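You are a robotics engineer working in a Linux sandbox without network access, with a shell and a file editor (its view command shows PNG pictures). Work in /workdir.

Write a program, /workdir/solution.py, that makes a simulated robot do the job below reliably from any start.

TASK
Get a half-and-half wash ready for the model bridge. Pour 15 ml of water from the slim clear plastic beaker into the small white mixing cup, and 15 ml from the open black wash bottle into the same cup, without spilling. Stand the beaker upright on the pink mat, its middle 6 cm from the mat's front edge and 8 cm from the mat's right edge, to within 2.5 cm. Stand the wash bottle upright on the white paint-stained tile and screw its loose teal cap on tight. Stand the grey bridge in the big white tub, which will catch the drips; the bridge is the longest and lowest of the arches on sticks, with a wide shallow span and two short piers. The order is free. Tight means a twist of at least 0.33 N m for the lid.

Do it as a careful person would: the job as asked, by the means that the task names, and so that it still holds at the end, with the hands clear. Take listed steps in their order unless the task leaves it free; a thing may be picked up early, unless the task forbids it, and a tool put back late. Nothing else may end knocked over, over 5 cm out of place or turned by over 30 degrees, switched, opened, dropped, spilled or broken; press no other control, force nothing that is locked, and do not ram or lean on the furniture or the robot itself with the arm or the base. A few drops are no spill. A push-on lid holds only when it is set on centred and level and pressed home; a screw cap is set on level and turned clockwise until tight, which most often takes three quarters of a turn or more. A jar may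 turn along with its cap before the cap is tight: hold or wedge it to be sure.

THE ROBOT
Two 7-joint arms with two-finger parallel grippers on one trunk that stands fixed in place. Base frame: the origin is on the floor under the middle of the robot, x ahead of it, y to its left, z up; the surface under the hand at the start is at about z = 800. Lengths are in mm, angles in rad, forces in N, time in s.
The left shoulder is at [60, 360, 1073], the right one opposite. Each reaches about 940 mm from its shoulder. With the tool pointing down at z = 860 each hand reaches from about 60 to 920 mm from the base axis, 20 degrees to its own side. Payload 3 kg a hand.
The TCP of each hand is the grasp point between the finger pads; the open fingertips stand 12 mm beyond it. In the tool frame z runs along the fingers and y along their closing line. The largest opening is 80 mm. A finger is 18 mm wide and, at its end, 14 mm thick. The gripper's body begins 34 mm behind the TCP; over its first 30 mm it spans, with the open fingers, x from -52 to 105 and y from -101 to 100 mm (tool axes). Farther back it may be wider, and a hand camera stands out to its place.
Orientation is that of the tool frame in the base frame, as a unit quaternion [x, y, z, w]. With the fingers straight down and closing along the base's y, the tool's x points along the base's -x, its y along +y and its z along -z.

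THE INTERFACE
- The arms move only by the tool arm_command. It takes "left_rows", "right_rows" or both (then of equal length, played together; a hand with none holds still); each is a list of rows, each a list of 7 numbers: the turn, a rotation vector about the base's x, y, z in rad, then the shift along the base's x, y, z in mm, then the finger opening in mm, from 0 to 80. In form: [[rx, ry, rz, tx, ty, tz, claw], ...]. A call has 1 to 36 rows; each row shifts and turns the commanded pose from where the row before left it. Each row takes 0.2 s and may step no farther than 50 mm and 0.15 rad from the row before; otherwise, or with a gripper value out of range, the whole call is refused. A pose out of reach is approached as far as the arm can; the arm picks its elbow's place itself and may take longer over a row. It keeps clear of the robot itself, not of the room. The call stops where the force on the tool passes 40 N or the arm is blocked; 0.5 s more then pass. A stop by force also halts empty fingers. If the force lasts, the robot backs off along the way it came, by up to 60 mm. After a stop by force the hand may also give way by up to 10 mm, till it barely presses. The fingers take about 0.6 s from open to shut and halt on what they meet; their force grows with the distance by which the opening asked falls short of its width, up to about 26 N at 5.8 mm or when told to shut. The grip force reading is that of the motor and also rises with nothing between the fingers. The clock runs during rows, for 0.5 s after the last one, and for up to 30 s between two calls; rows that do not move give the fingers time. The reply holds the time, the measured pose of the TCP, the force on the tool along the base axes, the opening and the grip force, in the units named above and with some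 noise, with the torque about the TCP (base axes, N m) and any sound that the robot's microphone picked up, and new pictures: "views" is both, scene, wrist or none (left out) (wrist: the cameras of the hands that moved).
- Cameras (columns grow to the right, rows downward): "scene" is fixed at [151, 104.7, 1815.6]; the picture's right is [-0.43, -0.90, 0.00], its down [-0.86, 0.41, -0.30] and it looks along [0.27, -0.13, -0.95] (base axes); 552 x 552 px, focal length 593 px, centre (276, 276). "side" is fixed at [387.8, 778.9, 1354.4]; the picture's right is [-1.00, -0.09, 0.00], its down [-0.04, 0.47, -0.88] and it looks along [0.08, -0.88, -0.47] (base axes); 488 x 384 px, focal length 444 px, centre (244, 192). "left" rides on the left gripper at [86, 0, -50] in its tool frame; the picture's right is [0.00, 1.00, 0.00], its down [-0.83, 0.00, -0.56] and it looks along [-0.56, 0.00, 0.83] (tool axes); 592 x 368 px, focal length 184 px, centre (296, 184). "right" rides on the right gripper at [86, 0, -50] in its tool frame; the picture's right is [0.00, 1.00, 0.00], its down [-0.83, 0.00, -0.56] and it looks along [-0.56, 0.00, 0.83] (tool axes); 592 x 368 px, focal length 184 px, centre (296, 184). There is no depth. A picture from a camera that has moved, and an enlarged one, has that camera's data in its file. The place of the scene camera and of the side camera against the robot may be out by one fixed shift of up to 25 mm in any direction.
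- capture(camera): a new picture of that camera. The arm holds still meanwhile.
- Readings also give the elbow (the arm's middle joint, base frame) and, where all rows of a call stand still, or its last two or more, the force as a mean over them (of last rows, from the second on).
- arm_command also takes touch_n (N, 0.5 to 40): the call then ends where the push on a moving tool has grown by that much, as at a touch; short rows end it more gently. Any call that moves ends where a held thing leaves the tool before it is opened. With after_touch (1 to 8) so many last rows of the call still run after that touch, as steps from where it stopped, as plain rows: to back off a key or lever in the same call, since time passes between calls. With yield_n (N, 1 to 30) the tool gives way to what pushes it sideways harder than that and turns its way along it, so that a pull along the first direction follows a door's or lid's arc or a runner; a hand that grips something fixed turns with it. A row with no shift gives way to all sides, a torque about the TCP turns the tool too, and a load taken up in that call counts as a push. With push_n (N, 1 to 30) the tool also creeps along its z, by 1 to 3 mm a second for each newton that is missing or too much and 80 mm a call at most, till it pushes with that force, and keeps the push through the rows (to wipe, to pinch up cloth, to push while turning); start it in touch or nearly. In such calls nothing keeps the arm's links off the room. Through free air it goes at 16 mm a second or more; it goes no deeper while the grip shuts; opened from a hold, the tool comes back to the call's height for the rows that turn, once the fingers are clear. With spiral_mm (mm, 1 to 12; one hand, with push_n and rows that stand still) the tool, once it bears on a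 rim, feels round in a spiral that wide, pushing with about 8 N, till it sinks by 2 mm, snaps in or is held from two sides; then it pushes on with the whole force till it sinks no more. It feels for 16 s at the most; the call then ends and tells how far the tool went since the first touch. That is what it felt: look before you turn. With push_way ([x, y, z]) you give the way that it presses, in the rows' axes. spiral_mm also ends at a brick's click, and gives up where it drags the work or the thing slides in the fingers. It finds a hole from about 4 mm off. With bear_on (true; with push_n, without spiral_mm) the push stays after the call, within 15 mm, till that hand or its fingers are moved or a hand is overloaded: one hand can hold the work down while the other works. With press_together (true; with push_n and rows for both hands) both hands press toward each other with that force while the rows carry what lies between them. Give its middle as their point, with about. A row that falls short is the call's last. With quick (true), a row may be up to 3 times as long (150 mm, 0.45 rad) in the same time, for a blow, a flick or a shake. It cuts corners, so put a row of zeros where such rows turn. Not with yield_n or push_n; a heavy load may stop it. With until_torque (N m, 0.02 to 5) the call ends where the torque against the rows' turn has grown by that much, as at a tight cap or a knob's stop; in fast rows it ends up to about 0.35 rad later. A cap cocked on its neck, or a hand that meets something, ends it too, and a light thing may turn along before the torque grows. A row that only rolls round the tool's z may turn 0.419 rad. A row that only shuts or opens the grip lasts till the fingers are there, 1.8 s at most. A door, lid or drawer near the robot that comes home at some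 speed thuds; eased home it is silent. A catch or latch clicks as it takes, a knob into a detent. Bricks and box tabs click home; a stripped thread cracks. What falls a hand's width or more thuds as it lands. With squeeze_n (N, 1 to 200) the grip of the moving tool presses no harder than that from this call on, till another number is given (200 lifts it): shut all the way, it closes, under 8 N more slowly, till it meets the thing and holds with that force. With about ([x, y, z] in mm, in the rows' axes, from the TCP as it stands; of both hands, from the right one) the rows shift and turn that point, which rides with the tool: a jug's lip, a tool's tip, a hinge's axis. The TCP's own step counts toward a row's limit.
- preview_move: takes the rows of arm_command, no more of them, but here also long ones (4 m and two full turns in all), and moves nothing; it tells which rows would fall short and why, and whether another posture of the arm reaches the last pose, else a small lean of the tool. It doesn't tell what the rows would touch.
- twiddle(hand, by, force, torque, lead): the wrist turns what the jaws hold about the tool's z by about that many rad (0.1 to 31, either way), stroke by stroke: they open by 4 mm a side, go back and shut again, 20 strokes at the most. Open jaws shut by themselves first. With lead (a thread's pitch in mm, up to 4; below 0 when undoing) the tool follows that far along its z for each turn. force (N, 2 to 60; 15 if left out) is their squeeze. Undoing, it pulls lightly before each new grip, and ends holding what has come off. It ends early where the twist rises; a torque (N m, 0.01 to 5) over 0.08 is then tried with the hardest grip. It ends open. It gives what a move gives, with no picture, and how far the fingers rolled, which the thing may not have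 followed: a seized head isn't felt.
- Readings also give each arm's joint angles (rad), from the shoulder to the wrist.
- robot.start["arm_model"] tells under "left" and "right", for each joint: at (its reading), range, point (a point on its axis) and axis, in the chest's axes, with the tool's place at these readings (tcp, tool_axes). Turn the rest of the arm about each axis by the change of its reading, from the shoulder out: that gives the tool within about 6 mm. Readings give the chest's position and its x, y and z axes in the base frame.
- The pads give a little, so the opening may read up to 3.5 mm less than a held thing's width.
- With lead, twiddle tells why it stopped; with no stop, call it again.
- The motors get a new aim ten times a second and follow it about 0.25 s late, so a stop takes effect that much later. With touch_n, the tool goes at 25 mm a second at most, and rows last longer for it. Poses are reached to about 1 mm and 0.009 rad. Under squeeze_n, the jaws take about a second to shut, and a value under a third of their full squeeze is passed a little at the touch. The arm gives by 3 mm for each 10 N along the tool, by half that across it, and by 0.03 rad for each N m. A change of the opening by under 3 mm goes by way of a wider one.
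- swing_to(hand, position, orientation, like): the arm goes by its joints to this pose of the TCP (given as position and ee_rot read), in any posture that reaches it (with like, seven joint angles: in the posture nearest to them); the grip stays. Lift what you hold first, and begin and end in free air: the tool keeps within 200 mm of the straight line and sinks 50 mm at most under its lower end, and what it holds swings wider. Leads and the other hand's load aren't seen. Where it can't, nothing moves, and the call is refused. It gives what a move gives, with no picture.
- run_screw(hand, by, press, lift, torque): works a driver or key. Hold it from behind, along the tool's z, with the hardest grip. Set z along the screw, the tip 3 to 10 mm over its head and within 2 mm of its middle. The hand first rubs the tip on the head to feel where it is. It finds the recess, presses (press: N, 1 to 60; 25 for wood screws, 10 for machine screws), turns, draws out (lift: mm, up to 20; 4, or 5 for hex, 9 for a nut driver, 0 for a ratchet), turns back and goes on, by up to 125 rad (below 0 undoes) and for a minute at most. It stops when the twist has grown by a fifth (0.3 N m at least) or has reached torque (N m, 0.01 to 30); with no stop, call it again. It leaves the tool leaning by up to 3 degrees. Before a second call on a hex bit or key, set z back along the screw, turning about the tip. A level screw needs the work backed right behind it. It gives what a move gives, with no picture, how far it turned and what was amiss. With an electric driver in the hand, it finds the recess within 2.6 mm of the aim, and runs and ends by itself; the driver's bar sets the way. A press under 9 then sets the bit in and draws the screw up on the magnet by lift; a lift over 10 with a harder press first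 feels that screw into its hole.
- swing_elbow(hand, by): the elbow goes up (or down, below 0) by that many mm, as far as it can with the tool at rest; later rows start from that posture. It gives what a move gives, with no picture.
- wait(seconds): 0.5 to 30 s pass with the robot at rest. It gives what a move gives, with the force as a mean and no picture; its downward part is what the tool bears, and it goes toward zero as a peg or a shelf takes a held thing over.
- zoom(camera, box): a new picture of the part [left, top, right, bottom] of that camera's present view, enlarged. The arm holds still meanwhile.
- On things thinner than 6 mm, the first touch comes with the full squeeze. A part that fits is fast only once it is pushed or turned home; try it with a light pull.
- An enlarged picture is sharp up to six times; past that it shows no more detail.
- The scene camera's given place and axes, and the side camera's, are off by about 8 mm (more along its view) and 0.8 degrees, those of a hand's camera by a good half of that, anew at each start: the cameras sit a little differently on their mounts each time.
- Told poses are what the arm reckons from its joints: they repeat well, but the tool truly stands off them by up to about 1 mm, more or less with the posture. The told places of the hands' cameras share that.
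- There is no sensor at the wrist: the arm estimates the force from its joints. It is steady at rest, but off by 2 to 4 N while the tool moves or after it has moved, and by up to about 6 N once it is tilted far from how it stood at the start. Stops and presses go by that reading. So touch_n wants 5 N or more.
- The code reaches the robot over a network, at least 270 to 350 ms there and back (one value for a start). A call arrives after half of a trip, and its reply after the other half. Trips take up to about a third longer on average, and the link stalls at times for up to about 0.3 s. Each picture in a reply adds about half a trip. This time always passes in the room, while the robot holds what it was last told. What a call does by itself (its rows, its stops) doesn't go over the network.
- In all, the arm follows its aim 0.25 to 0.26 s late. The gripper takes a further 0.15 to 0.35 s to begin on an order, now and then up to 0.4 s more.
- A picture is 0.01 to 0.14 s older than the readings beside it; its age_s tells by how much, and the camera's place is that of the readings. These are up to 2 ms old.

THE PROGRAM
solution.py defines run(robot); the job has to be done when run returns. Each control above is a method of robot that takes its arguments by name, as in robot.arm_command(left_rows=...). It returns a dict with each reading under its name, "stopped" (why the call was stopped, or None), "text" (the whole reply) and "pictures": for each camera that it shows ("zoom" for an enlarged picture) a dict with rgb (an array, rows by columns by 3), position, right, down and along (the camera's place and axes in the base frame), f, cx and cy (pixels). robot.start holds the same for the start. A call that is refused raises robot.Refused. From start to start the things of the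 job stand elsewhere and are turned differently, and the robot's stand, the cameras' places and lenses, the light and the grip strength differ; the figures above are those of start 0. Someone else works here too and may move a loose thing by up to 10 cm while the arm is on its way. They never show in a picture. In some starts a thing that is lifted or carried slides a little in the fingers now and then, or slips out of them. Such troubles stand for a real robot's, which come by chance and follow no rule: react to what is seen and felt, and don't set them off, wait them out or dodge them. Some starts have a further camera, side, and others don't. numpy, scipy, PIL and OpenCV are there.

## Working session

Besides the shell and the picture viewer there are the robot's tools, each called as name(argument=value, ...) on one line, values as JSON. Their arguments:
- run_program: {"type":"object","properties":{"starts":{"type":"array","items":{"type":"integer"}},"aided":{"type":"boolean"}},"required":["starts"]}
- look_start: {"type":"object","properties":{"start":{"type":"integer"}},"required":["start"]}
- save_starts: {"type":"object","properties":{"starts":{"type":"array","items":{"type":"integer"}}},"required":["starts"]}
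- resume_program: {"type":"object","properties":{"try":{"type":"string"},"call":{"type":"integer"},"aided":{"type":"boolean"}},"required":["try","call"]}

Start 0 reads:
time: 0.0
left_position: [556.9, 89.8, 1184.1]
left_ee_rot: [0.0, 1.0, 0.0, 0.0]
left_force: [0.0, 0.0, 0.0]
left_ft_torque: [0.0, 0.0, 0.0]
left_finger_gap: 80.0
left_grip_force: 0.1
left_joint angles: [0.384, 0.007, 0.115, 1.768, 0.0, 1.367, 0.497]
left_elbow: [135.0, 320.0, 1387.9]
right_position: [461.8, -303.2, 1098.6]
right_ee_rot: [-0.001, 1.0, -0.001, -0.001]
right_force: [0.0, 0.0, 0.0]
right_ft_torque: [0.0, 0.0, 0.0]
right_finger_gap: 80.0
right_grip_force: 0.1
right_joint angles: [0.045, -0.457, 0.086, 2.461, 0.04, 1.136, 0.105]
right_elbow: [-6.1, -356.1, 1393.0]
chest position: [0.0, 0.0, 1073.2]
chest axes: [[1.0, 0.0, 0.0], [0.0, 1.0, 0.0], [0.0, 0.0, 1.0]]
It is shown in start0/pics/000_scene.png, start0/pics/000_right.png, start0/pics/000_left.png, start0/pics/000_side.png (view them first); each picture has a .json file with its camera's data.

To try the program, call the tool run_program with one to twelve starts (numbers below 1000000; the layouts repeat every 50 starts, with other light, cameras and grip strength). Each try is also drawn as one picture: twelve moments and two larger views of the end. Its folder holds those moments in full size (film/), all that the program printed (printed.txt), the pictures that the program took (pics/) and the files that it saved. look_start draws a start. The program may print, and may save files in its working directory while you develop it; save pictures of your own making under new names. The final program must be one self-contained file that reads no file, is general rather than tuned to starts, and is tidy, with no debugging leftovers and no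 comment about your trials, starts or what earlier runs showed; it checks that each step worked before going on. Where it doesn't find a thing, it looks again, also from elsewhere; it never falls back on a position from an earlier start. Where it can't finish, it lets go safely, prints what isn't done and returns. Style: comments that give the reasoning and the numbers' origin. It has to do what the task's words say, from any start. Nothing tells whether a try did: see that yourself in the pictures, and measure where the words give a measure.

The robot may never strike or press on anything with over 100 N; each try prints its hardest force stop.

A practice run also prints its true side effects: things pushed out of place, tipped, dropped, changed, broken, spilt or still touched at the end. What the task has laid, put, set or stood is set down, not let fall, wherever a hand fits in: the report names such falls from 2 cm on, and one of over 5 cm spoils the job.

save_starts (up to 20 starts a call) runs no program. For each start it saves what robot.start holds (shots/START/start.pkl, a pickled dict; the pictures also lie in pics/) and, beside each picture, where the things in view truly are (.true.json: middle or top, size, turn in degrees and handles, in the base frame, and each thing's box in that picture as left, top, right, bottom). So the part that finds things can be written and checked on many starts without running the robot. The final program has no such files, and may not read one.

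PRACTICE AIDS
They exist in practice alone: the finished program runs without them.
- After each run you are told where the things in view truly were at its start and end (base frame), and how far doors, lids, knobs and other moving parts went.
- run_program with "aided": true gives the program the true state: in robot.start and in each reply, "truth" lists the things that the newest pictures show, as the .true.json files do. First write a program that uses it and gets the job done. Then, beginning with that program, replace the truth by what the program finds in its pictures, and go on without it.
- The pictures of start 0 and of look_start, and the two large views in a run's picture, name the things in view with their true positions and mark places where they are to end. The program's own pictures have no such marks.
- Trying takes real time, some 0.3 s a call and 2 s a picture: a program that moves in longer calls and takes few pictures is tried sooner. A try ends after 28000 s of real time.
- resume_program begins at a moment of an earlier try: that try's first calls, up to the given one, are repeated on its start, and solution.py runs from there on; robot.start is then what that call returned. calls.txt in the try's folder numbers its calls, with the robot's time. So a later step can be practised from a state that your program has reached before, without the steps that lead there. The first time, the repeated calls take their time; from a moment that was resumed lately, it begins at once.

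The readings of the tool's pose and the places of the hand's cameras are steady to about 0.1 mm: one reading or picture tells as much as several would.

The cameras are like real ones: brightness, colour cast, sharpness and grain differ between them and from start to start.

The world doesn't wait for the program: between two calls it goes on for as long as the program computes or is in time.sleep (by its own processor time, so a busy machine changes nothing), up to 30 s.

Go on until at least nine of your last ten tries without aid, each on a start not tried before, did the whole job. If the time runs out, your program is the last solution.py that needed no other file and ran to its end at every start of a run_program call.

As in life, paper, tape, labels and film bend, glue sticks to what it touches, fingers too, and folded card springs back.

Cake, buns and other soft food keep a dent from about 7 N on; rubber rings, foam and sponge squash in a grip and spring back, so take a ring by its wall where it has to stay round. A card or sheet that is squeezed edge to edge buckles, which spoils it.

```bash
cd /workdir && ls -laR . | head -50 && cat start0/pics/*.json && nproc && free -g && python3 -c "import cv2,scipy,numpy;print(cv2.__version__,scipy.__version__,numpy.__version__)"; pip list 2>/dev/null
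```

```text
.:
total 16
drwxr-xr-x  4 agent agent 4096 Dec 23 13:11 .
drwxr-xr-x 22 root  root  4096 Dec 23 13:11 ..
drwxr-xr-x  2 agent agent 4096 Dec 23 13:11 pics
drwxr-xr-x  3 agent agent 4096 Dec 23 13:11 start0

./pics:
total 8
drwxr-xr-x 2 agent agent 4096 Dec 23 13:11 .
drwxr-xr-x 4 agent agent 4096 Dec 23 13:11 ..

./start0:
total 12
drwxr-xr-x 3 agent agent 4096 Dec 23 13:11 .
drwxr-xr-x 4 agent agent 4096 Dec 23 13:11 ..
drwxr-xr-x 2 agent agent 4096 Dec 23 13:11 pics

./start0/pics:
total 1384
drwxr-xr-x 2 agent agent   4096 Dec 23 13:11 .
drwxr-xr-x 3 agent agent   4096 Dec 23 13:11 ..
-rw-r--r-- 1 agent agent    193 Jan  1  1970 000_left.json
-rw-r--r-- 1 agent agent 289650 Jan  1  1970 000_left.png
-rw-r--r-- 1 agent agent    193 Jan  1  1970 000_right.json
-rw-r--r-- 1 agent agent 311015 Jan  1  1970 000_right.png
-rw-r--r-- 1 agent agent    196 Jan  1  1970 000_scene.json
-rw-r--r-- 1 agent agent 494093 Jan  1  1970 000_scene.png
-rw-r--r-- 1 agent agent    195 Jan  1  1970 000_side.json
-rw-r--r-- 1 agent agent 294432 Jan  1  1970 000_side.png
{"position": [470.9, 90.2, 1234.5], "right": [0.0008, 1.0, -0.0006], "down": [0.8273, -0.0003, 0.5617], "along": [0.5617, -0.001, -0.8273], "f": 183.7, "cx": 296.0, "cy": 184.0, "age_s": 0.022}{"position": [375.8, -303.1, 1148.9], "right": [-0.0011, 1.0, -0.0018], "down": [0.828, 0.0019, 0.5608], "along": [0.5608, -0.0008, -0.828], "f": 183.7, "cx": 296.0, "cy": 184.0, "age_s": 0.02}{"position": [151.0, 104.7, 1815.6], "right": [-0.4338, -0.901, 0.0], "down": [-0.8597, 0.4138, -0.2995], "along": [0.2698, -0.1299, -0.9541], "f": 593.2, "cx": 276.0, "cy": 276.0, "age_s": 0.041}{"position": [387.8, 778.9, 1354.4], "right": [-0.9956, -0.094, 0.0], "down": [-0.0444, 0.4705, -0.8813], "along": [0.0829, -0.8774, -0.4726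], "f": 444.5, "cx": 244.0, "cy": 192.0, "age_s": 0.02}2
               total        used        free      shared  buff/cache   available
Mem:               3           0           3           0           0           3
Swap:              0           0           0
4.12.0 1.16.1 2.3.5
```

View /workdir/start0/pics/000_scene.png

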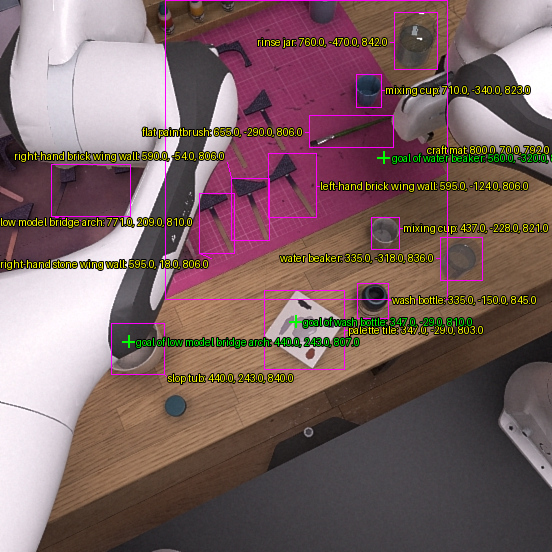

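View /workdir/start0/pics/000_right.png

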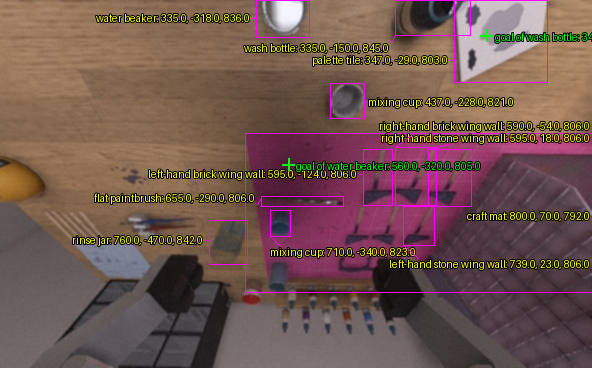

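View /workdir/start0/pics/000_left.png

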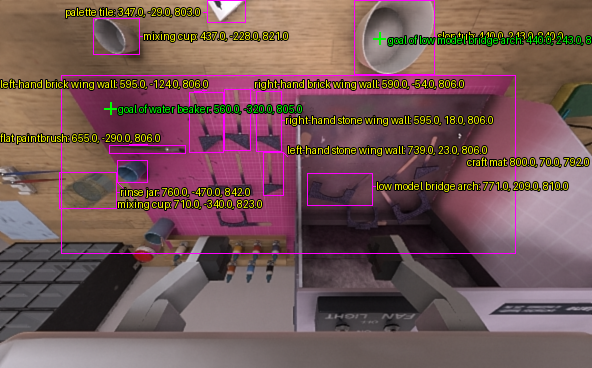

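View /workdir/start0/pics/000_side.png

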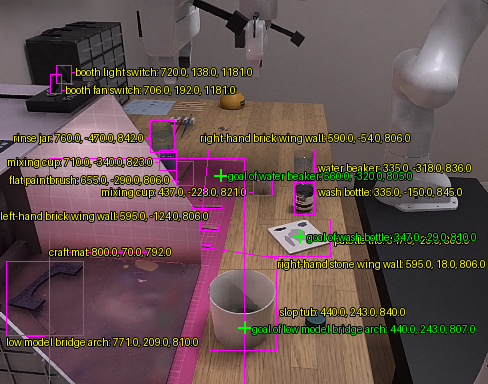

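save_starts(starts=[0,1,2,3,4,5,6,7,8,9,10,11,12,13,14,15,16,17,18,19])

```text
shots/0: start.pkl, pics/000_scene.true.json, pics/000_right.true.json, pics/000_left.true.json, pics/000_side.true.json
shots/1: start.pkl, pics/000_scene.true.json, pics/000_right.true.json, pics/000_left.true.json, pics/000_side.true.json
shots/2: start.pkl, pics/000_scene.true.json, pics/000_right.true.json, pics/000_left.true.json, pics/000_side.true.json
shots/3: start.pkl, pics/000_scene.true.json, pics/000_right.true.json, pics/000_left.true.json, pics/000_side.true.json
shots/4: start.pkl, pics/000_scene.true.json, pics/000_right.true.json, pics/000_left.true.json, pics/000_side.true.json
shots/5: start.pkl, pics/000_scene.true.json, pics/000_right.true.json, pics/000_left.true.json, pics/000_side.true.json
shots/6: start.pkl, pics/000_scene.true.json, pics/000_right.true.json, pics/000_left.true.json, pics/000_side.true.json
shots/7: start.pkl, pics/000_scene.true.json, pics/000_right.true.json, pics/000_left.true.json, pics/000_side.true.json
shots/8: start.pkl, pics/000_scene.true.json, pics/000_right.true.json, pics/000_left.true.json, pics/000_side.true.json
shots/9: start.pkl, pics/000_scene.true.json, pics/000_right.true.json, pics/000_left.true.json, pics/000_side.true.json
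shots/10: start.pkl, pics/000_scene.true.json, pics/000_right.true.json, pics/000_left.true.json, pics/000_side.true.json
shots/11: start.pkl, pics/000_scene.true.json, pics/000_right.true.json, pics/000_left.true.json, pics/000_side.true.json
shots/12: start.pkl, pics/000_scene.true.json, pics/000_right.true.json, pics/000_left.true.json, pics/000_side.true.json
shots/13: start.pkl, pics/000_scene.true.json, pics/000_right.true.json, pics/000_left.true.json, pics/000_side.true.json
shots/14: start.pkl, pics/000_scene.true.json, pics/000_right.true.json, pics/000_left.true.json, pics/000_side.true.json
shots/15: start.pkl, pics/000_scene.true.json, pics/000_right.true.json, pics/000_left.true.json, pics/000_side.true.json
shots/16: start.pkl, pics/000_scene.true.json, pics/000_right.true.json, pics/000_left.true.json, pics/000_side.true.json
shots/17: start.pkl, pics/000_scene.true.json, pics/000_right.true.json, pics/000_left.true.json, pics/000_side.true.json
shots/18: start.pkl, pics/000_scene.true.json, pics/000_right.true.json, pics/000_left.true.json, pics/000_side.true.json
shots/19: start.pkl, pics/000_scene.true.json, pics/000_right.true.json, pics/000_left.true.json, pics/000_side.true.json
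```

```bash
cd /workdir && ls -R shots/0; for c in scene left right side; do echo; echo == $c; cat shots/0/pics/000_$c.true.json; done; python3 -c "
import pickle
d=pickle.load(open('shots/0/start.pkl','rb'))
for k,v in d.items():
    if k!='pictures': print(k,':',v)
print({k:list(v) for k,v in d['pictures'].items()})
"
```

```text
shots/0:
pics
start.pkl

shots/0/pics:
000_left.json
000_left.png
000_left.true.json
000_right.json
000_right.png
000_right.true.json
000_scene.json
000_scene.png
000_scene.true.json
000_side.json
000_side.png
000_side.true.json

== scene
{"time_s": 0.0, "things": [{"name": "water beaker", "centre": [335.0, -318.0, 836.0], "size": [56.0, 55.0, 72.0], "yaw": 70.0, "tilt": 0, "foot_top_z": [800.0, 872.0], "box": [440, 237, 482, 280]}, {"name": "mixing cup", "centre": [437.0, -228.0, 821.0], "size": [48.0, 47.0, 42.0], "yaw": -175.0, "tilt": 0, "foot_top_z": [800.0, 842.0], "box": [371, 217, 399, 249]}, {"name": "craft mat", "centre": [800.0, 70.0, 792.0], "size": [940.0, 600.0, 20.0], "yaw": -90.0, "tilt": 0, "foot_top_z": [782.0, 802.0], "box": [165, 0, 447, 299]}, {"name": "wash bottle", "centre": [335.0, -150.0, 845.0], "size": [44.0, 44.0, 90.0], "yaw": 132.0, "tilt": 0, "foot_top_z": [800.0, 890.0], "box": [357, 283, 388, 318]}, {"name": "palette tile", "centre": [347.0, -29.0, 803.0], "size": [100.0, 100.0, 7.0], "yaw": 120.0, "tilt": 0, "foot_top_z": [800.0, 807.0], "box": [264, 290, 344, 369]}, {"name": "low model bridge arch", "centre": [771.0, 209.0, 810.0], "size": [153.0, 116.0, 18.0], "yaw": -104.0, "tilt": 5, "foot_top_z": [794.0, 825.0], "box": [51, 164, 130, 216]}, {"name": "slop tub", "centre": [440.0, 243.0, 840.0], "size": [104.0, 101.0, 80.0], "yaw": -19.0, "tilt": 0, "foot_top_z": [800.0, 880.0], "box": [111, 323, 164, 374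]}, {"name": "booth light switch", "centre": [720.0, 138.0, 1181.0], "handles": [[721.0, 138.0, 1183.0]], "moves": "turns", "axis": [0.0, 1.0, 0.0], "pivot": [713.0, 138.0, 1165.0], "now": 24.0, "shut_open": [-24.0, 24.0]}, {"name": "booth fan switch", "centre": [706.0, 192.0, 1181.0], "handles": [[705.0, 192.0, 1183.0]], "moves": "turns", "axis": [0.0, 1.0, 0.0], "pivot": [713.0, 192.0, 1165.0], "now": -24.0, "shut_open": [-24.0, 24.0]}, {"name": "flat paintbrush", "centre": [655.0, -290.0, 806.0], "size": [190.0, 12.0, 10.0], "yaw": 86.0, "tilt": 1, "foot_top_z": [800.0, 813.0], "box": [309, 115, 393, 147]}, {"name": "mixing cup", "centre": [710.0, -340.0, 823.0], "size": [48.0, 47.0, 42.0], "yaw": -70.0, "tilt": 0, "foot_top_z": [802.0, 844.0], "box": [356, 74, 381, 107]}, {"name": "left-hand brick wing wall", "centre": [595.0, -124.0, 806.0], "size": [56.0, 136.0, 9.0], "yaw": -87.0, "tilt": 0, "foot_top_z": [802.0, 811.0], "box": [268, 153, 316, 217]}, {"name": "right-hand stone wing wall", "centre": [595.0, 18.0, 806.0], "size": [56.0, 136.0, 9.0], "yaw": -88.0, "tilt": 0, "foot_top_z": [802.0, 811.0], "box": [199, 193, 234, 253]}, {"name": "right-hand brick wing wall", "centre": [590.0, -54.0, 806.0], "size": [56.0, 136.0, 9.0], "yaw": -93.0, "tilt": 0, "foot_top_z": [802.0, 811.0], "box": [231, 178, 269, 240]}, {"name": "rinse jar", "centre": [760.0, -470.0, 842.0], "size": [70.0, 70.0, 84.0], "yaw": -90.0, "tilt": 0, "foot_top_z": [800.0, 884.0], "box": [394, 12, 437, 69]}, {"name": "left-hand stone wing wall", "centre": [739.0, 23.0, 806.0], "size": [56.0, 136.0, 9.0], "yaw": -94.0, "tilt": 0, "foot_top_z": [802.0, 811.0]}]}
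== left
{"time_s": 0.0, "things": [{"name": "water beaker", "centre": [335.0, -318.0, 836.0], "size": [56.0, 55.0, 72.0], "yaw": 70.0, "tilt": 0, "foot_top_z": [800.0, 872.0]}, {"name": "mixing cup", "centre": [437.0, -228.0, 821.0], "size": [48.0, 47.0, 42.0], "yaw": -175.0, "tilt": 0, "foot_top_z": [800.0, 842.0], "box": [93, 18, 139, 54]}, {"name": "craft mat", "centre": [800.0, 70.0, 792.0], "size": [940.0, 600.0, 20.0], "yaw": -90.0, "tilt": 0, "foot_top_z": [782.0, 802.0], "box": [61, 75, 515, 253]}, {"name": "wash bottle", "centre": [335.0, -150.0, 845.0], "size": [44.0, 44.0, 90.0], "yaw": 132.0, "tilt": 0, "foot_top_z": [800.0, 890.0]}, {"name": "palette tile", "centre": [347.0, -29.0, 803.0], "size": [100.0, 100.0, 7.0], "yaw": 120.0, "tilt": 0, "foot_top_z": [800.0, 807.0], "box": [207, 0, 245, 22]}, {"name": "low model bridge arch", "centre": [771.0, 209.0, 810.0], "size": [153.0, 116.0, 18.0], "yaw": -104.0, "tilt": 5, "foot_top_z": [794.0, 825.0], "box": [307, 173, 372, 205]}, {"name": "slop tub", "centre": [440.0, 243.0, 840.0], "size": [104.0, 101.0, 80.0], "yaw": -19.0, "tilt": 0, "foot_top_z": [800.0, 880.0], "box": [354, 0, 434, 74]}, {"name": "booth light switch", "centre": [720.0, 138.0, 1181.0], "handles": [[721.0, 138.0, 1183.0]], "moves": "turns", "axis": [0.0, 1.0, 0.0], "pivot": [713.0, 138.0, 1165.0], "now": 24.0, "shut_open": [-24.0, 24.0]}, {"name": "booth fan switch", "centre": [706.0, 192.0, 1181.0], "handles": [[705.0, 192.0, 1183.0]], "moves": "turns", "axis": [0.0, 1.0, 0.0], "pivot": [713.0, 192.0, 1165.0], "now": -24.0, "shut_open": [-24.0, 24.0]}, {"name": "flat paintbrush", "centre": [655.0, -290.0, 806.0], "size": [190.0, 12.0, 10.0], "yaw": 86.0, "tilt": 1, "foot_top_z": [800.0, 813.0], "box": [109, 145, 185, 153]}, {"name": "mixing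 cup", "centre": [710.0, -340.0, 823.0], "size": [48.0, 47.0, 42.0], "yaw": -70.0, "tilt": 0, "foot_top_z": [802.0, 844.0], "box": [117, 160, 147, 182]}, {"name": "left-hand brick wing wall", "centre": [595.0, -124.0, 806.0], "size": [56.0, 136.0, 9.0], "yaw": -87.0, "tilt": 0, "foot_top_z": [802.0, 811.0], "box": [189, 92, 223, 152]}, {"name": "right-hand stone wing wall", "centre": [595.0, 18.0, 806.0], "size": [56.0, 136.0, 9.0], "yaw": -88.0, "tilt": 0, "foot_top_z": [802.0, 811.0], "box": [256, 91, 281, 151]}, {"name": "right-hand brick wing wall", "centre": [590.0, -54.0, 806.0], "size": [56.0, 136.0, 9.0], "yaw": -93.0, "tilt": 0, "foot_top_z": [802.0, 811.0], "box": [224, 89, 250, 150]}, {"name": "rinse jar", "centre": [760.0, -470.0, 842.0], "size": [70.0, 70.0, 84.0], "yaw": -90.0, "tilt": 0, "foot_top_z": [800.0, 884.0], "box": [59, 172, 116, 208]}, {"name": "left-hand stone wing wall", "centre": [739.0, 23.0, 806.0], "size": [56.0, 136.0, 9.0], "yaw": -94.0, "tilt": 0, "foot_top_z": [802.0, 811.0], "box": [263, 152, 283, 195]}]}
== right
{"time_s": 0.0, "things": [{"name": "water beaker", "centre": [335.0, -318.0, 836.0], "size": [56.0, 55.0, 72.0], "yaw": 70.0, "tilt": 0, "foot_top_z": [800.0, 872.0], "box": [256, 0, 309, 37]}, {"name": "mixing cup", "centre": [437.0, -228.0, 821.0], "size": [48.0, 47.0, 42.0], "yaw": -175.0, "tilt": 0, "foot_top_z": [800.0, 842.0], "box": [330, 83, 364, 118]}, {"name": "craft mat", "centre": [800.0, 70.0, 792.0], "size": [940.0, 600.0, 20.0], "yaw": -90.0, "tilt": 0, "foot_top_z": [782.0, 802.0], "box": [245, 133, 592, 292]}, {"name": "wash bottle", "centre": [335.0, -150.0, 845.0], "size": [44.0, 44.0, 90.0], "yaw": 132.0, "tilt": 0, "foot_top_z": [800.0, 890.0], "box": [395, 0, 470, 35]}, {"name": "palette tile", "centre":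 [347.0, -29.0, 803.0], "size": [100.0, 100.0, 7.0], "yaw": 120.0, "tilt": 0, "foot_top_z": [800.0, 807.0], "box": [454, 0, 547, 82]}, {"name": "low model bridge arch", "centre": [771.0, 209.0, 810.0], "size": [153.0, 116.0, 18.0], "yaw": -104.0, "tilt": 5, "foot_top_z": [794.0, 825.0]}, {"name": "slop tub", "centre": [440.0, 243.0, 840.0], "size": [104.0, 101.0, 80.0], "yaw": -19.0, "tilt": 0, "foot_top_z": [800.0, 880.0]}, {"name": "booth light switch", "centre": [720.0, 138.0, 1181.0], "handles": [[721.0, 138.0, 1183.0]], "moves": "turns", "axis": [0.0, 1.0, 0.0], "pivot": [713.0, 138.0, 1165.0], "now": 24.0, "shut_open": [-24.0, 24.0]}, {"name": "booth fan switch", "centre": [706.0, 192.0, 1181.0], "handles": [[705.0, 192.0, 1183.0]], "moves": "turns", "axis": [0.0, 1.0, 0.0], "pivot": [713.0, 192.0, 1165.0], "now": -24.0, "shut_open": [-24.0, 24.0]}, {"name": "flat paintbrush", "centre": [655.0, -290.0, 806.0], "size": [190.0, 12.0, 10.0], "yaw": 86.0, "tilt": 1, "foot_top_z": [800.0, 813.0], "box": [261, 196, 343, 206]}, {"name": "mixing cup", "centre": [710.0, -340.0, 823.0], "size": [48.0, 47.0, 42.0], "yaw": -70.0, "tilt": 0, "foot_top_z": [802.0, 844.0], "box": [270, 210, 290, 236]}, {"name": "left-hand brick wing wall", "centre": [595.0, -124.0, 806.0], "size": [56.0, 136.0, 9.0], "yaw": -87.0, "tilt": 0, "foot_top_z": [802.0, 811.0], "box": [363, 149, 392, 205]}, {"name": "right-hand stone wing wall", "centre": [595.0, 18.0, 806.0], "size": [56.0, 136.0, 9.0], "yaw": -88.0, "tilt": 0, "foot_top_z": [802.0, 811.0], "box": [428, 149, 471, 206]}, {"name": "right-hand brick wing wall", "centre": [590.0, -54.0, 806.0], "size": [56.0, 136.0, 9.0], "yaw": -93.0, "tilt": 0, "foot_top_z": [802.0, 811.0], "box": [395, 147, 436, 205]}, {"name": "rinse jar", "centre": [760.0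, -470.0, 842.0], "size": [70.0, 70.0, 84.0], "yaw": -90.0, "tilt": 0, "foot_top_z": [800.0, 884.0], "box": [209, 220, 247, 264]}, {"name": "left-hand stone wing wall", "centre": [739.0, 23.0, 806.0], "size": [56.0, 136.0, 9.0], "yaw": -94.0, "tilt": 0, "foot_top_z": [802.0, 811.0], "box": [403, 206, 434, 245]}]}
== side
{"time_s": 0.0, "things": [{"name": "water beaker", "centre": [335.0, -318.0, 836.0], "size": [56.0, 55.0, 72.0], "yaw": 70.0, "tilt": 0, "foot_top_z": [800.0, 872.0], "box": [293, 149, 314, 182]}, {"name": "mixing cup", "centre": [437.0, -228.0, 821.0], "size": [48.0, 47.0, 42.0], "yaw": -175.0, "tilt": 0, "foot_top_z": [800.0, 842.0], "box": [253, 173, 272, 195]}, {"name": "craft mat", "centre": [800.0, 70.0, 792.0], "size": [940.0, 600.0, 20.0], "yaw": -90.0, "tilt": 0, "foot_top_z": [782.0, 802.0], "box": [49, 158, 244, 384]}, {"name": "wash bottle", "centre": [335.0, -150.0, 845.0], "size": [44.0, 44.0, 90.0], "yaw": 132.0, "tilt": 0, "foot_top_z": [800.0, 890.0], "box": [294, 173, 314, 214]}, {"name": "palette tile", "centre": [347.0, -29.0, 803.0], "size": [100.0, 100.0, 7.0], "yaw": 120.0, "tilt": 0, "foot_top_z": [800.0, 807.0], "box": [267, 219, 330, 256]}, {"name": "low model bridge arch", "centre": [771.0, 209.0, 810.0], "size": [153.0, 116.0, 18.0], "yaw": -104.0, "tilt": 5, "foot_top_z": [794.0, 825.0], "box": [6, 261, 83, 335]}, {"name": "slop tub", "centre": [440.0, 243.0, 840.0], "size": [104.0, 101.0, 80.0], "yaw": -19.0, "tilt": 0, "foot_top_z": [800.0, 880.0], "box": [209, 269, 276, 350]}, {"name": "booth light switch", "centre": [720.0, 138.0, 1181.0], "handles": [[721.0, 138.0, 1183.0]], "moves": "turns", "axis": [0.0, 1.0, 0.0], "pivot": [713.0, 138.0, 1165.0], "now": 24.0, "shut_open": [-24.0, 24.0], "box": [56, 65, 71, 83]}, {"name":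 "booth fan switch", "centre": [706.0, 192.0, 1181.0], "handles": [[705.0, 192.0, 1183.0]], "moves": "turns", "axis": [0.0, 1.0, 0.0], "pivot": [713.0, 192.0, 1165.0], "now": -24.0, "shut_open": [-24.0, 24.0], "box": [50, 74, 61, 93]}, {"name": "flat paintbrush", "centre": [655.0, -290.0, 806.0], "size": [190.0, 12.0, 10.0], "yaw": 86.0, "tilt": 1, "foot_top_z": [800.0, 813.0], "box": [176, 161, 193, 185]}, {"name": "mixing cup", "centre": [710.0, -340.0, 823.0], "size": [48.0, 47.0, 42.0], "yaw": -70.0, "tilt": 0, "foot_top_z": [802.0, 844.0], "box": [159, 150, 176, 170]}, {"name": "left-hand brick wing wall", "centre": [595.0, -124.0, 806.0], "size": [56.0, 136.0, 9.0], "yaw": -87.0, "tilt": 0, "foot_top_z": [802.0, 811.0], "box": [192, 205, 222, 208]}, {"name": "right-hand stone wing wall", "centre": [595.0, 18.0, 806.0], "size": [56.0, 136.0, 9.0], "yaw": -88.0, "tilt": 0, "foot_top_z": [802.0, 811.0], "box": [201, 244, 211, 248]}, {"name": "right-hand brick wing wall", "centre": [590.0, -54.0, 806.0], "size": [56.0, 136.0, 9.0], "yaw": -93.0, "tilt": 0, "foot_top_z": [802.0, 811.0], "box": [200, 225, 218, 230]}, {"name": "rinse jar", "centre": [760.0, -470.0, 842.0], "size": [70.0, 70.0, 84.0], "yaw": -90.0, "tilt": 0, "foot_top_z": [800.0, 884.0], "box": [150, 120, 174, 152]}, {"name": "left-hand stone wing wall", "centre": [739.0, 23.0, 806.0], "size": [56.0, 136.0, 9.0], "yaw": -94.0, "tilt": 0, "foot_top_z": [802.0, 811.0]}]}stopped : None
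text : time: 0.0
left_position: [556.9, 89.8, 1184.1]
left_ee_rot: [0.0, 1.0, 0.0, 0.0]
left_force: [0.0, 0.0, 0.0]
left_ft_torque: [0.0, 0.0, 0.0]
left_finger_gap: 80.0
left_grip_force: 0.1
left_joint angles: [0.384, 0.007, 0.115, 1.768, 0.0, 1.367, 0.497]
left_elbow: [135.0, 320.0, 1387.9]
right_position: [461.8, -303.2, 1098.6]
right_ee_rot: [-0.001, 1.0, -0.001, -0.001]
right_force: [0.0, 0.0, 0.0]
right_ft_torque: [0.0, 0.0, 0.0]
right_finger_gap: 80.0
right_grip_force: 0.1
right_joint angles: [0.045, -0.457, 0.086, 2.461, 0.04, 1.136, 0.105]
right_elbow: [-6.1, -356.1, 1393.0]
chest position: [0.0, 0.0, 1073.2]
chest axes: [[1.0, 0.0, 0.0], [0.0, 1.0, 0.0], [0.0, 0.0, 1.0]]
time : 0.0
left_position : [556.9, 89.8, 1184.1]
left_ee_rot : [0.0, 1.0, 0.0, 0.0]
left_force : [0.0, 0.0, 0.0]
left_ft_torque : [0.0, 0.0, 0.0]
left_finger_gap : 80.0
left_grip_force : 0.1
left_joint angles : [0.384, 0.007, 0.115, 1.768, 0.0, 1.367, 0.497]
left_elbow : [135.0, 320.0, 1387.9]
right_position : [461.8, -303.2, 1098.6]
right_ee_rot : [-0.001, 1.0, -0.001, -0.001]
right_force : [0.0, 0.0, 0.0]
right_ft_torque : [0.0, 0.0, 0.0]
right_finger_gap : 80.0
right_grip_force : 0.1
right_joint angles : [0.045, -0.457, 0.086, 2.461, 0.04, 1.136, 0.105]
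right_elbow : [-6.1, -356.1, 1393.0]
chest position : [0.0, 0.0, 1073.2]
chest axes : [[1.0, 0.0, 0.0], [0.0, 1.0, 0.0], [0.0, 0.0, 1.0]]
arm_model : {'left': {'at': [0.38362, 0.00768, 0.11449, 1.76767, -0.0007, 1.36659, 0.49829], 'range': [[-2.86234, 2.86234], [-1.72788, 1.72788], [-2.86234, 2.86234], [0.10472, 3.03687], [-2.86234, 2.86234], [-0.57596, 3.12414], [-3.64774, 2.07694]], 'point': [[60.0, 360.0, 0.0], [60.0, 360.0, 0.0], [62.2, 359.1, 316.0], [134.7, 319.7, 315.4], [479.8, 132.0, 318.2], [479.8, 132.0, 318.2], [557.0, 90.0, 211.1]], 'axis': [[0.0, 0.0, -1.0], [0.3742, 0.9273, 0.0], [-0.0071, 0.0029, -1.0], [0.4777, 0.8785, -0.0009], [-0.8601, 0.4679, 0.2031], [0.4779, 0.8784, -0.0002], [0.0004, 0.0, 1.0]], 'slides': [False, False, False, False, False, False, False], 'tcp': [557.0, 90.0, 111.1], 'tool_axes': [[-1.0, 0.0, 0.0004], [0.0, 1.0, 0.0], [-0.0004, 0.0, -1.0]]}, 'right': {'at': [0.04608, -0.45658, 0.08552, 2.46161, 0.04032, 1.13708, 0.10402], 'range': [[-2.86234, 2.86234], [-1.72788, 1.72788], [-2.86234, 2.86234], [0.10472, 3.03687], [-2.86234, 2.86234], [-0.57596, 3.12414], [-3.64774, 2.07694]], 'point': [[60.0, -360.0, 0.0], [60.0, -360.0, 0.0], [-79.2, -366.4, 283.6], [-5.8, -356.0, 319.9], [374.7, -312.3, 232.7], [374.7, -312.3, 232.7], [462.0, -303.2, 125.6]], 'axis': [[0.0, 0.0, 1.0], [-0.046, 0.9989, 0.0], [-0.4405, -0.0203, 0.8975], [-0.1224, 0.9918, -0.0376], [0.9017, 0.0953, -0.4216], [-0.1056, 0.9944, -0.001], [-0.0014, -0.0012, -1.0]], 'slides': [False, False, False, False, False, False, False], 'tcp': [461.9, -303.3, 25.6], 'tool_axes': [[-1.0, -0.0017, 0.0014], [-0.0017, 1.0, -0.0012], [-0.0014, -0.0012, -1.0]]}}
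{'scene': ['position', 'right', 'down', 'along', 'f', 'cx', 'cy', 'age_s', 'rgb'], 'right': ['position', 'right', 'down', 'along', 'f', 'cx', 'cy', 'age_s', 'rgb'], 'left': ['position', 'right', 'down', 'along', 'f', 'cx', 'cy', 'age_s', 'rgb'], 'side': ['position', 'right', 'down', 'along', 'f', 'cx', 'cy', 'age_s', 'rgb']}
```

save_starts(starts=[20,21,22,23,24,25,26,27,28,29,30,31,32,33,34,35,36,37,38,39])

```text
shots/20: start.pkl, pics/000_scene.true.json, pics/000_right.true.json, pics/000_left.true.json, pics/000_side.true.json
shots/21: start.pkl, pics/000_scene.true.json, pics/000_right.true.json, pics/000_left.true.json, pics/000_side.true.json
shots/22: start.pkl, pics/000_scene.true.json, pics/000_right.true.json, pics/000_left.true.json, pics/000_side.true.json
shots/23: start.pkl, pics/000_scene.true.json, pics/000_right.true.json, pics/000_left.true.json, pics/000_side.true.json
shots/24: start.pkl, pics/000_scene.true.json, pics/000_right.true.json, pics/000_left.true.json, pics/000_side.true.json
shots/25: start.pkl, pics/000_scene.true.json, pics/000_right.true.json, pics/000_left.true.json, pics/000_side.true.json
shots/26: start.pkl, pics/000_scene.true.json, pics/000_right.true.json, pics/000_left.true.json, pics/000_side.true.json
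shots/27: start.pkl, pics/000_scene.true.json, pics/000_right.true.json, pics/000_left.true.json, pics/000_side.true.json
shots/28: start.pkl, pics/000_scene.true.json, pics/000_right.true.json, pics/000_left.true.json, pics/000_side.true.json
shots/29: start.pkl, pics/000_scene.true.json, pics/000_right.true.json, pics/000_left.true.json, pics/000_side.true.json
shots/30: start.pkl, pics/000_scene.true.json, pics/000_right.true.json, pics/000_left.true.json, pics/000_side.true.json
shots/31: start.pkl, pics/000_scene.true.json, pics/000_right.true.json, pics/000_left.true.json, pics/000_side.true.json
shots/32: start.pkl, pics/000_scene.true.json, pics/000_right.true.json, pics/000_left.true.json, pics/000_side.true.json
shots/33: start.pkl, pics/000_scene.true.json, pics/000_right.true.json, pics/000_left.true.json, pics/000_side.true.json
shots/34: start.pkl, pics/000_scene.true.json, pics/000_right.true.json, pics/000_left.true.json, pics/000_side.true.json
shots/35: start.pkl, pics/000_scene.true.json, pics/000_right.true.json, pics/000_left.true.json, pics/000_side.true.json
shots/36: start.pkl, pics/000_scene.true.json, pics/000_right.true.json, pics/000_left.true.json, pics/000_side.true.json
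shots/37: start.pkl, pics/000_scene.true.json, pics/000_right.true.json, pics/000_left.true.json, pics/000_side.true.json
shots/38: start.pkl, pics/000_scene.true.json, pics/000_right.true.json, pics/000_left.true.json, pics/000_side.true.json
shots/39: start.pkl, pics/000_scene.true.json, pics/000_right.true.json, pics/000_left.true.json, pics/000_side.true.json
```

save_starts(starts=[40,41,42,43,44,45,46,47,48,49])

```text
shots/40: start.pkl, pics/000_scene.true.json, pics/000_right.true.json, pics/000_left.true.json, pics/000_side.true.json
shots/41: start.pkl, pics/000_scene.true.json, pics/000_right.true.json, pics/000_left.true.json, pics/000_side.true.json
shots/42: start.pkl, pics/000_scene.true.json, pics/000_right.true.json, pics/000_left.true.json, pics/000_side.true.json
shots/43: start.pkl, pics/000_scene.true.json, pics/000_right.true.json, pics/000_left.true.json, pics/000_side.true.json
shots/44: start.pkl, pics/000_scene.true.json, pics/000_right.true.json, pics/000_left.true.json, pics/000_side.true.json
shots/45: start.pkl, pics/000_scene.true.json, pics/000_right.true.json, pics/000_left.true.json, pics/000_side.true.json
shots/46: start.pkl, pics/000_scene.true.json, pics/000_right.true.json, pics/000_left.true.json, pics/000_side.true.json
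shots/47: start.pkl, pics/000_scene.true.json, pics/000_right.true.json, pics/000_left.true.json, pics/000_side.true.json
shots/48: start.pkl, pics/000_scene.true.json, pics/000_right.true.json, pics/000_left.true.json, pics/000_side.true.json
shots/49: start.pkl, pics/000_scene.true.json, pics/000_right.true.json, pics/000_left.true.json, pics/000_side.true.json
```

```bash
cd /workdir && mkdir -p dev v && cat > dev/tab.py <<'E'
import json,glob,pickle
import numpy as np
def things(s):
    out={}
    for f in glob.glob(f'/workdir/shots/{s}/pics/*.true.json'):
        for t in json.load(open(f))['things']:
            key=(t['name'],tuple(t['centre']))
            out[key]=t
    return list(out.values())
if __name__=='__main__':
  names={}
  for s in range(50):
    for t in things(s):
        names.setdefault(t['name'],[]).append((s,t))
  for n,l in names.items():
    c=np.array([t['centre'] for s,t in l])
    print(n,len(l),c.min(0),c.max(0),{tuple(t.get('size',[])) for s,t in l})
E
python3 dev/tab.py
python3 -c "
from PIL import Image
ims=[Image.open(f'/workdir/shots/0/pics/000_{c}.png') for c in ['scene','side','left','right']]
ims[0].resize((1104,1104),Image.BICUBIC).save('/workdir/v/a.png')
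ims[1].resize((488*3,384*3),Image.BICUBIC).save('/workdir/v/b.png')
ims[2].resize((592*2+296,368*2+184),Image.BICUBIC).save('/workdir/v/c.png')
"
```

```text
water beaker 50 [ 288. -580.  836.] [573. -92. 836.] {(56.0, 55.0, 72.0)}
mixing cup 85 [ 268. -440.  821.] [810.  -4. 823.] {(48.0, 47.0, 42.0)}
craft mat 50 [750. -80. 792.] [900. 170. 792.] {(940.0, 600.0, 20.0)}
wash bottle 50 [ 281. -227.  845.] [566. 222. 845.] {(44.0, 44.0, 90.0)}
palette tile 50 [ 250. -218.  803.] [553. 199. 805.] {(100.0, 100.0, 7.0)}
low model bridge arch 50 [721.  59. 810.] [872. 309. 810.] {(153.0, 116.0, 18.0)}
slop tub 50 [291. 117. 840.] [547. 472. 840.] {(104.0, 101.0, 80.0)}
booth light switch 49 [ 670.  -12. 1181.] [ 820.  238. 1181.] {()}
booth fan switch 49 [ 656.   42. 1181.] [ 806.  292. 1181.] {()}
flat paintbrush 45 [ 605. -390.  806.] [ 755. -190.  806.] {(190.0, 12.0, 10.0)}
left-hand brick wing wall 85 [ 545. -238.  806.] [842. 373. 811.] {(56.0, 136.0, 9.0), (58.0, 121.0, 9.0)}
right-hand stone wing wall 41 [ 545. -173.  806.] [790. 118. 806.] {(56.0, 136.0, 9.0)}
right-hand brick wing wall 40 [ 540. -155.  806.] [690.  45. 806.] {(56.0, 136.0, 9.0)}
rinse jar 11 [ 760. -570.  842.] [ 860. -470.  842.] {(70.0, 70.0, 84.0)}
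left-hand stone wing wall 21 [687.  23. 806.] [839. 435. 811.] {(56.0, 119.0, 9.0), (56.0, 136.0, 9.0)}
lid 37 [320.  70. 808.] [420. 320. 808.] {(34.0, 34.0, 16.0)}
stone tunnel portal 5 [878. 205. 833.] [978. 305. 833.] {(123.0, 68.0, 10.0)}
airbrush trigger 6 [617. 500. 893.] [717. 600. 893.] {()}
airbrush 2 [723. 500. 842.] [723. 550. 842.] {(44.0, 145.0, 84.0)}
```

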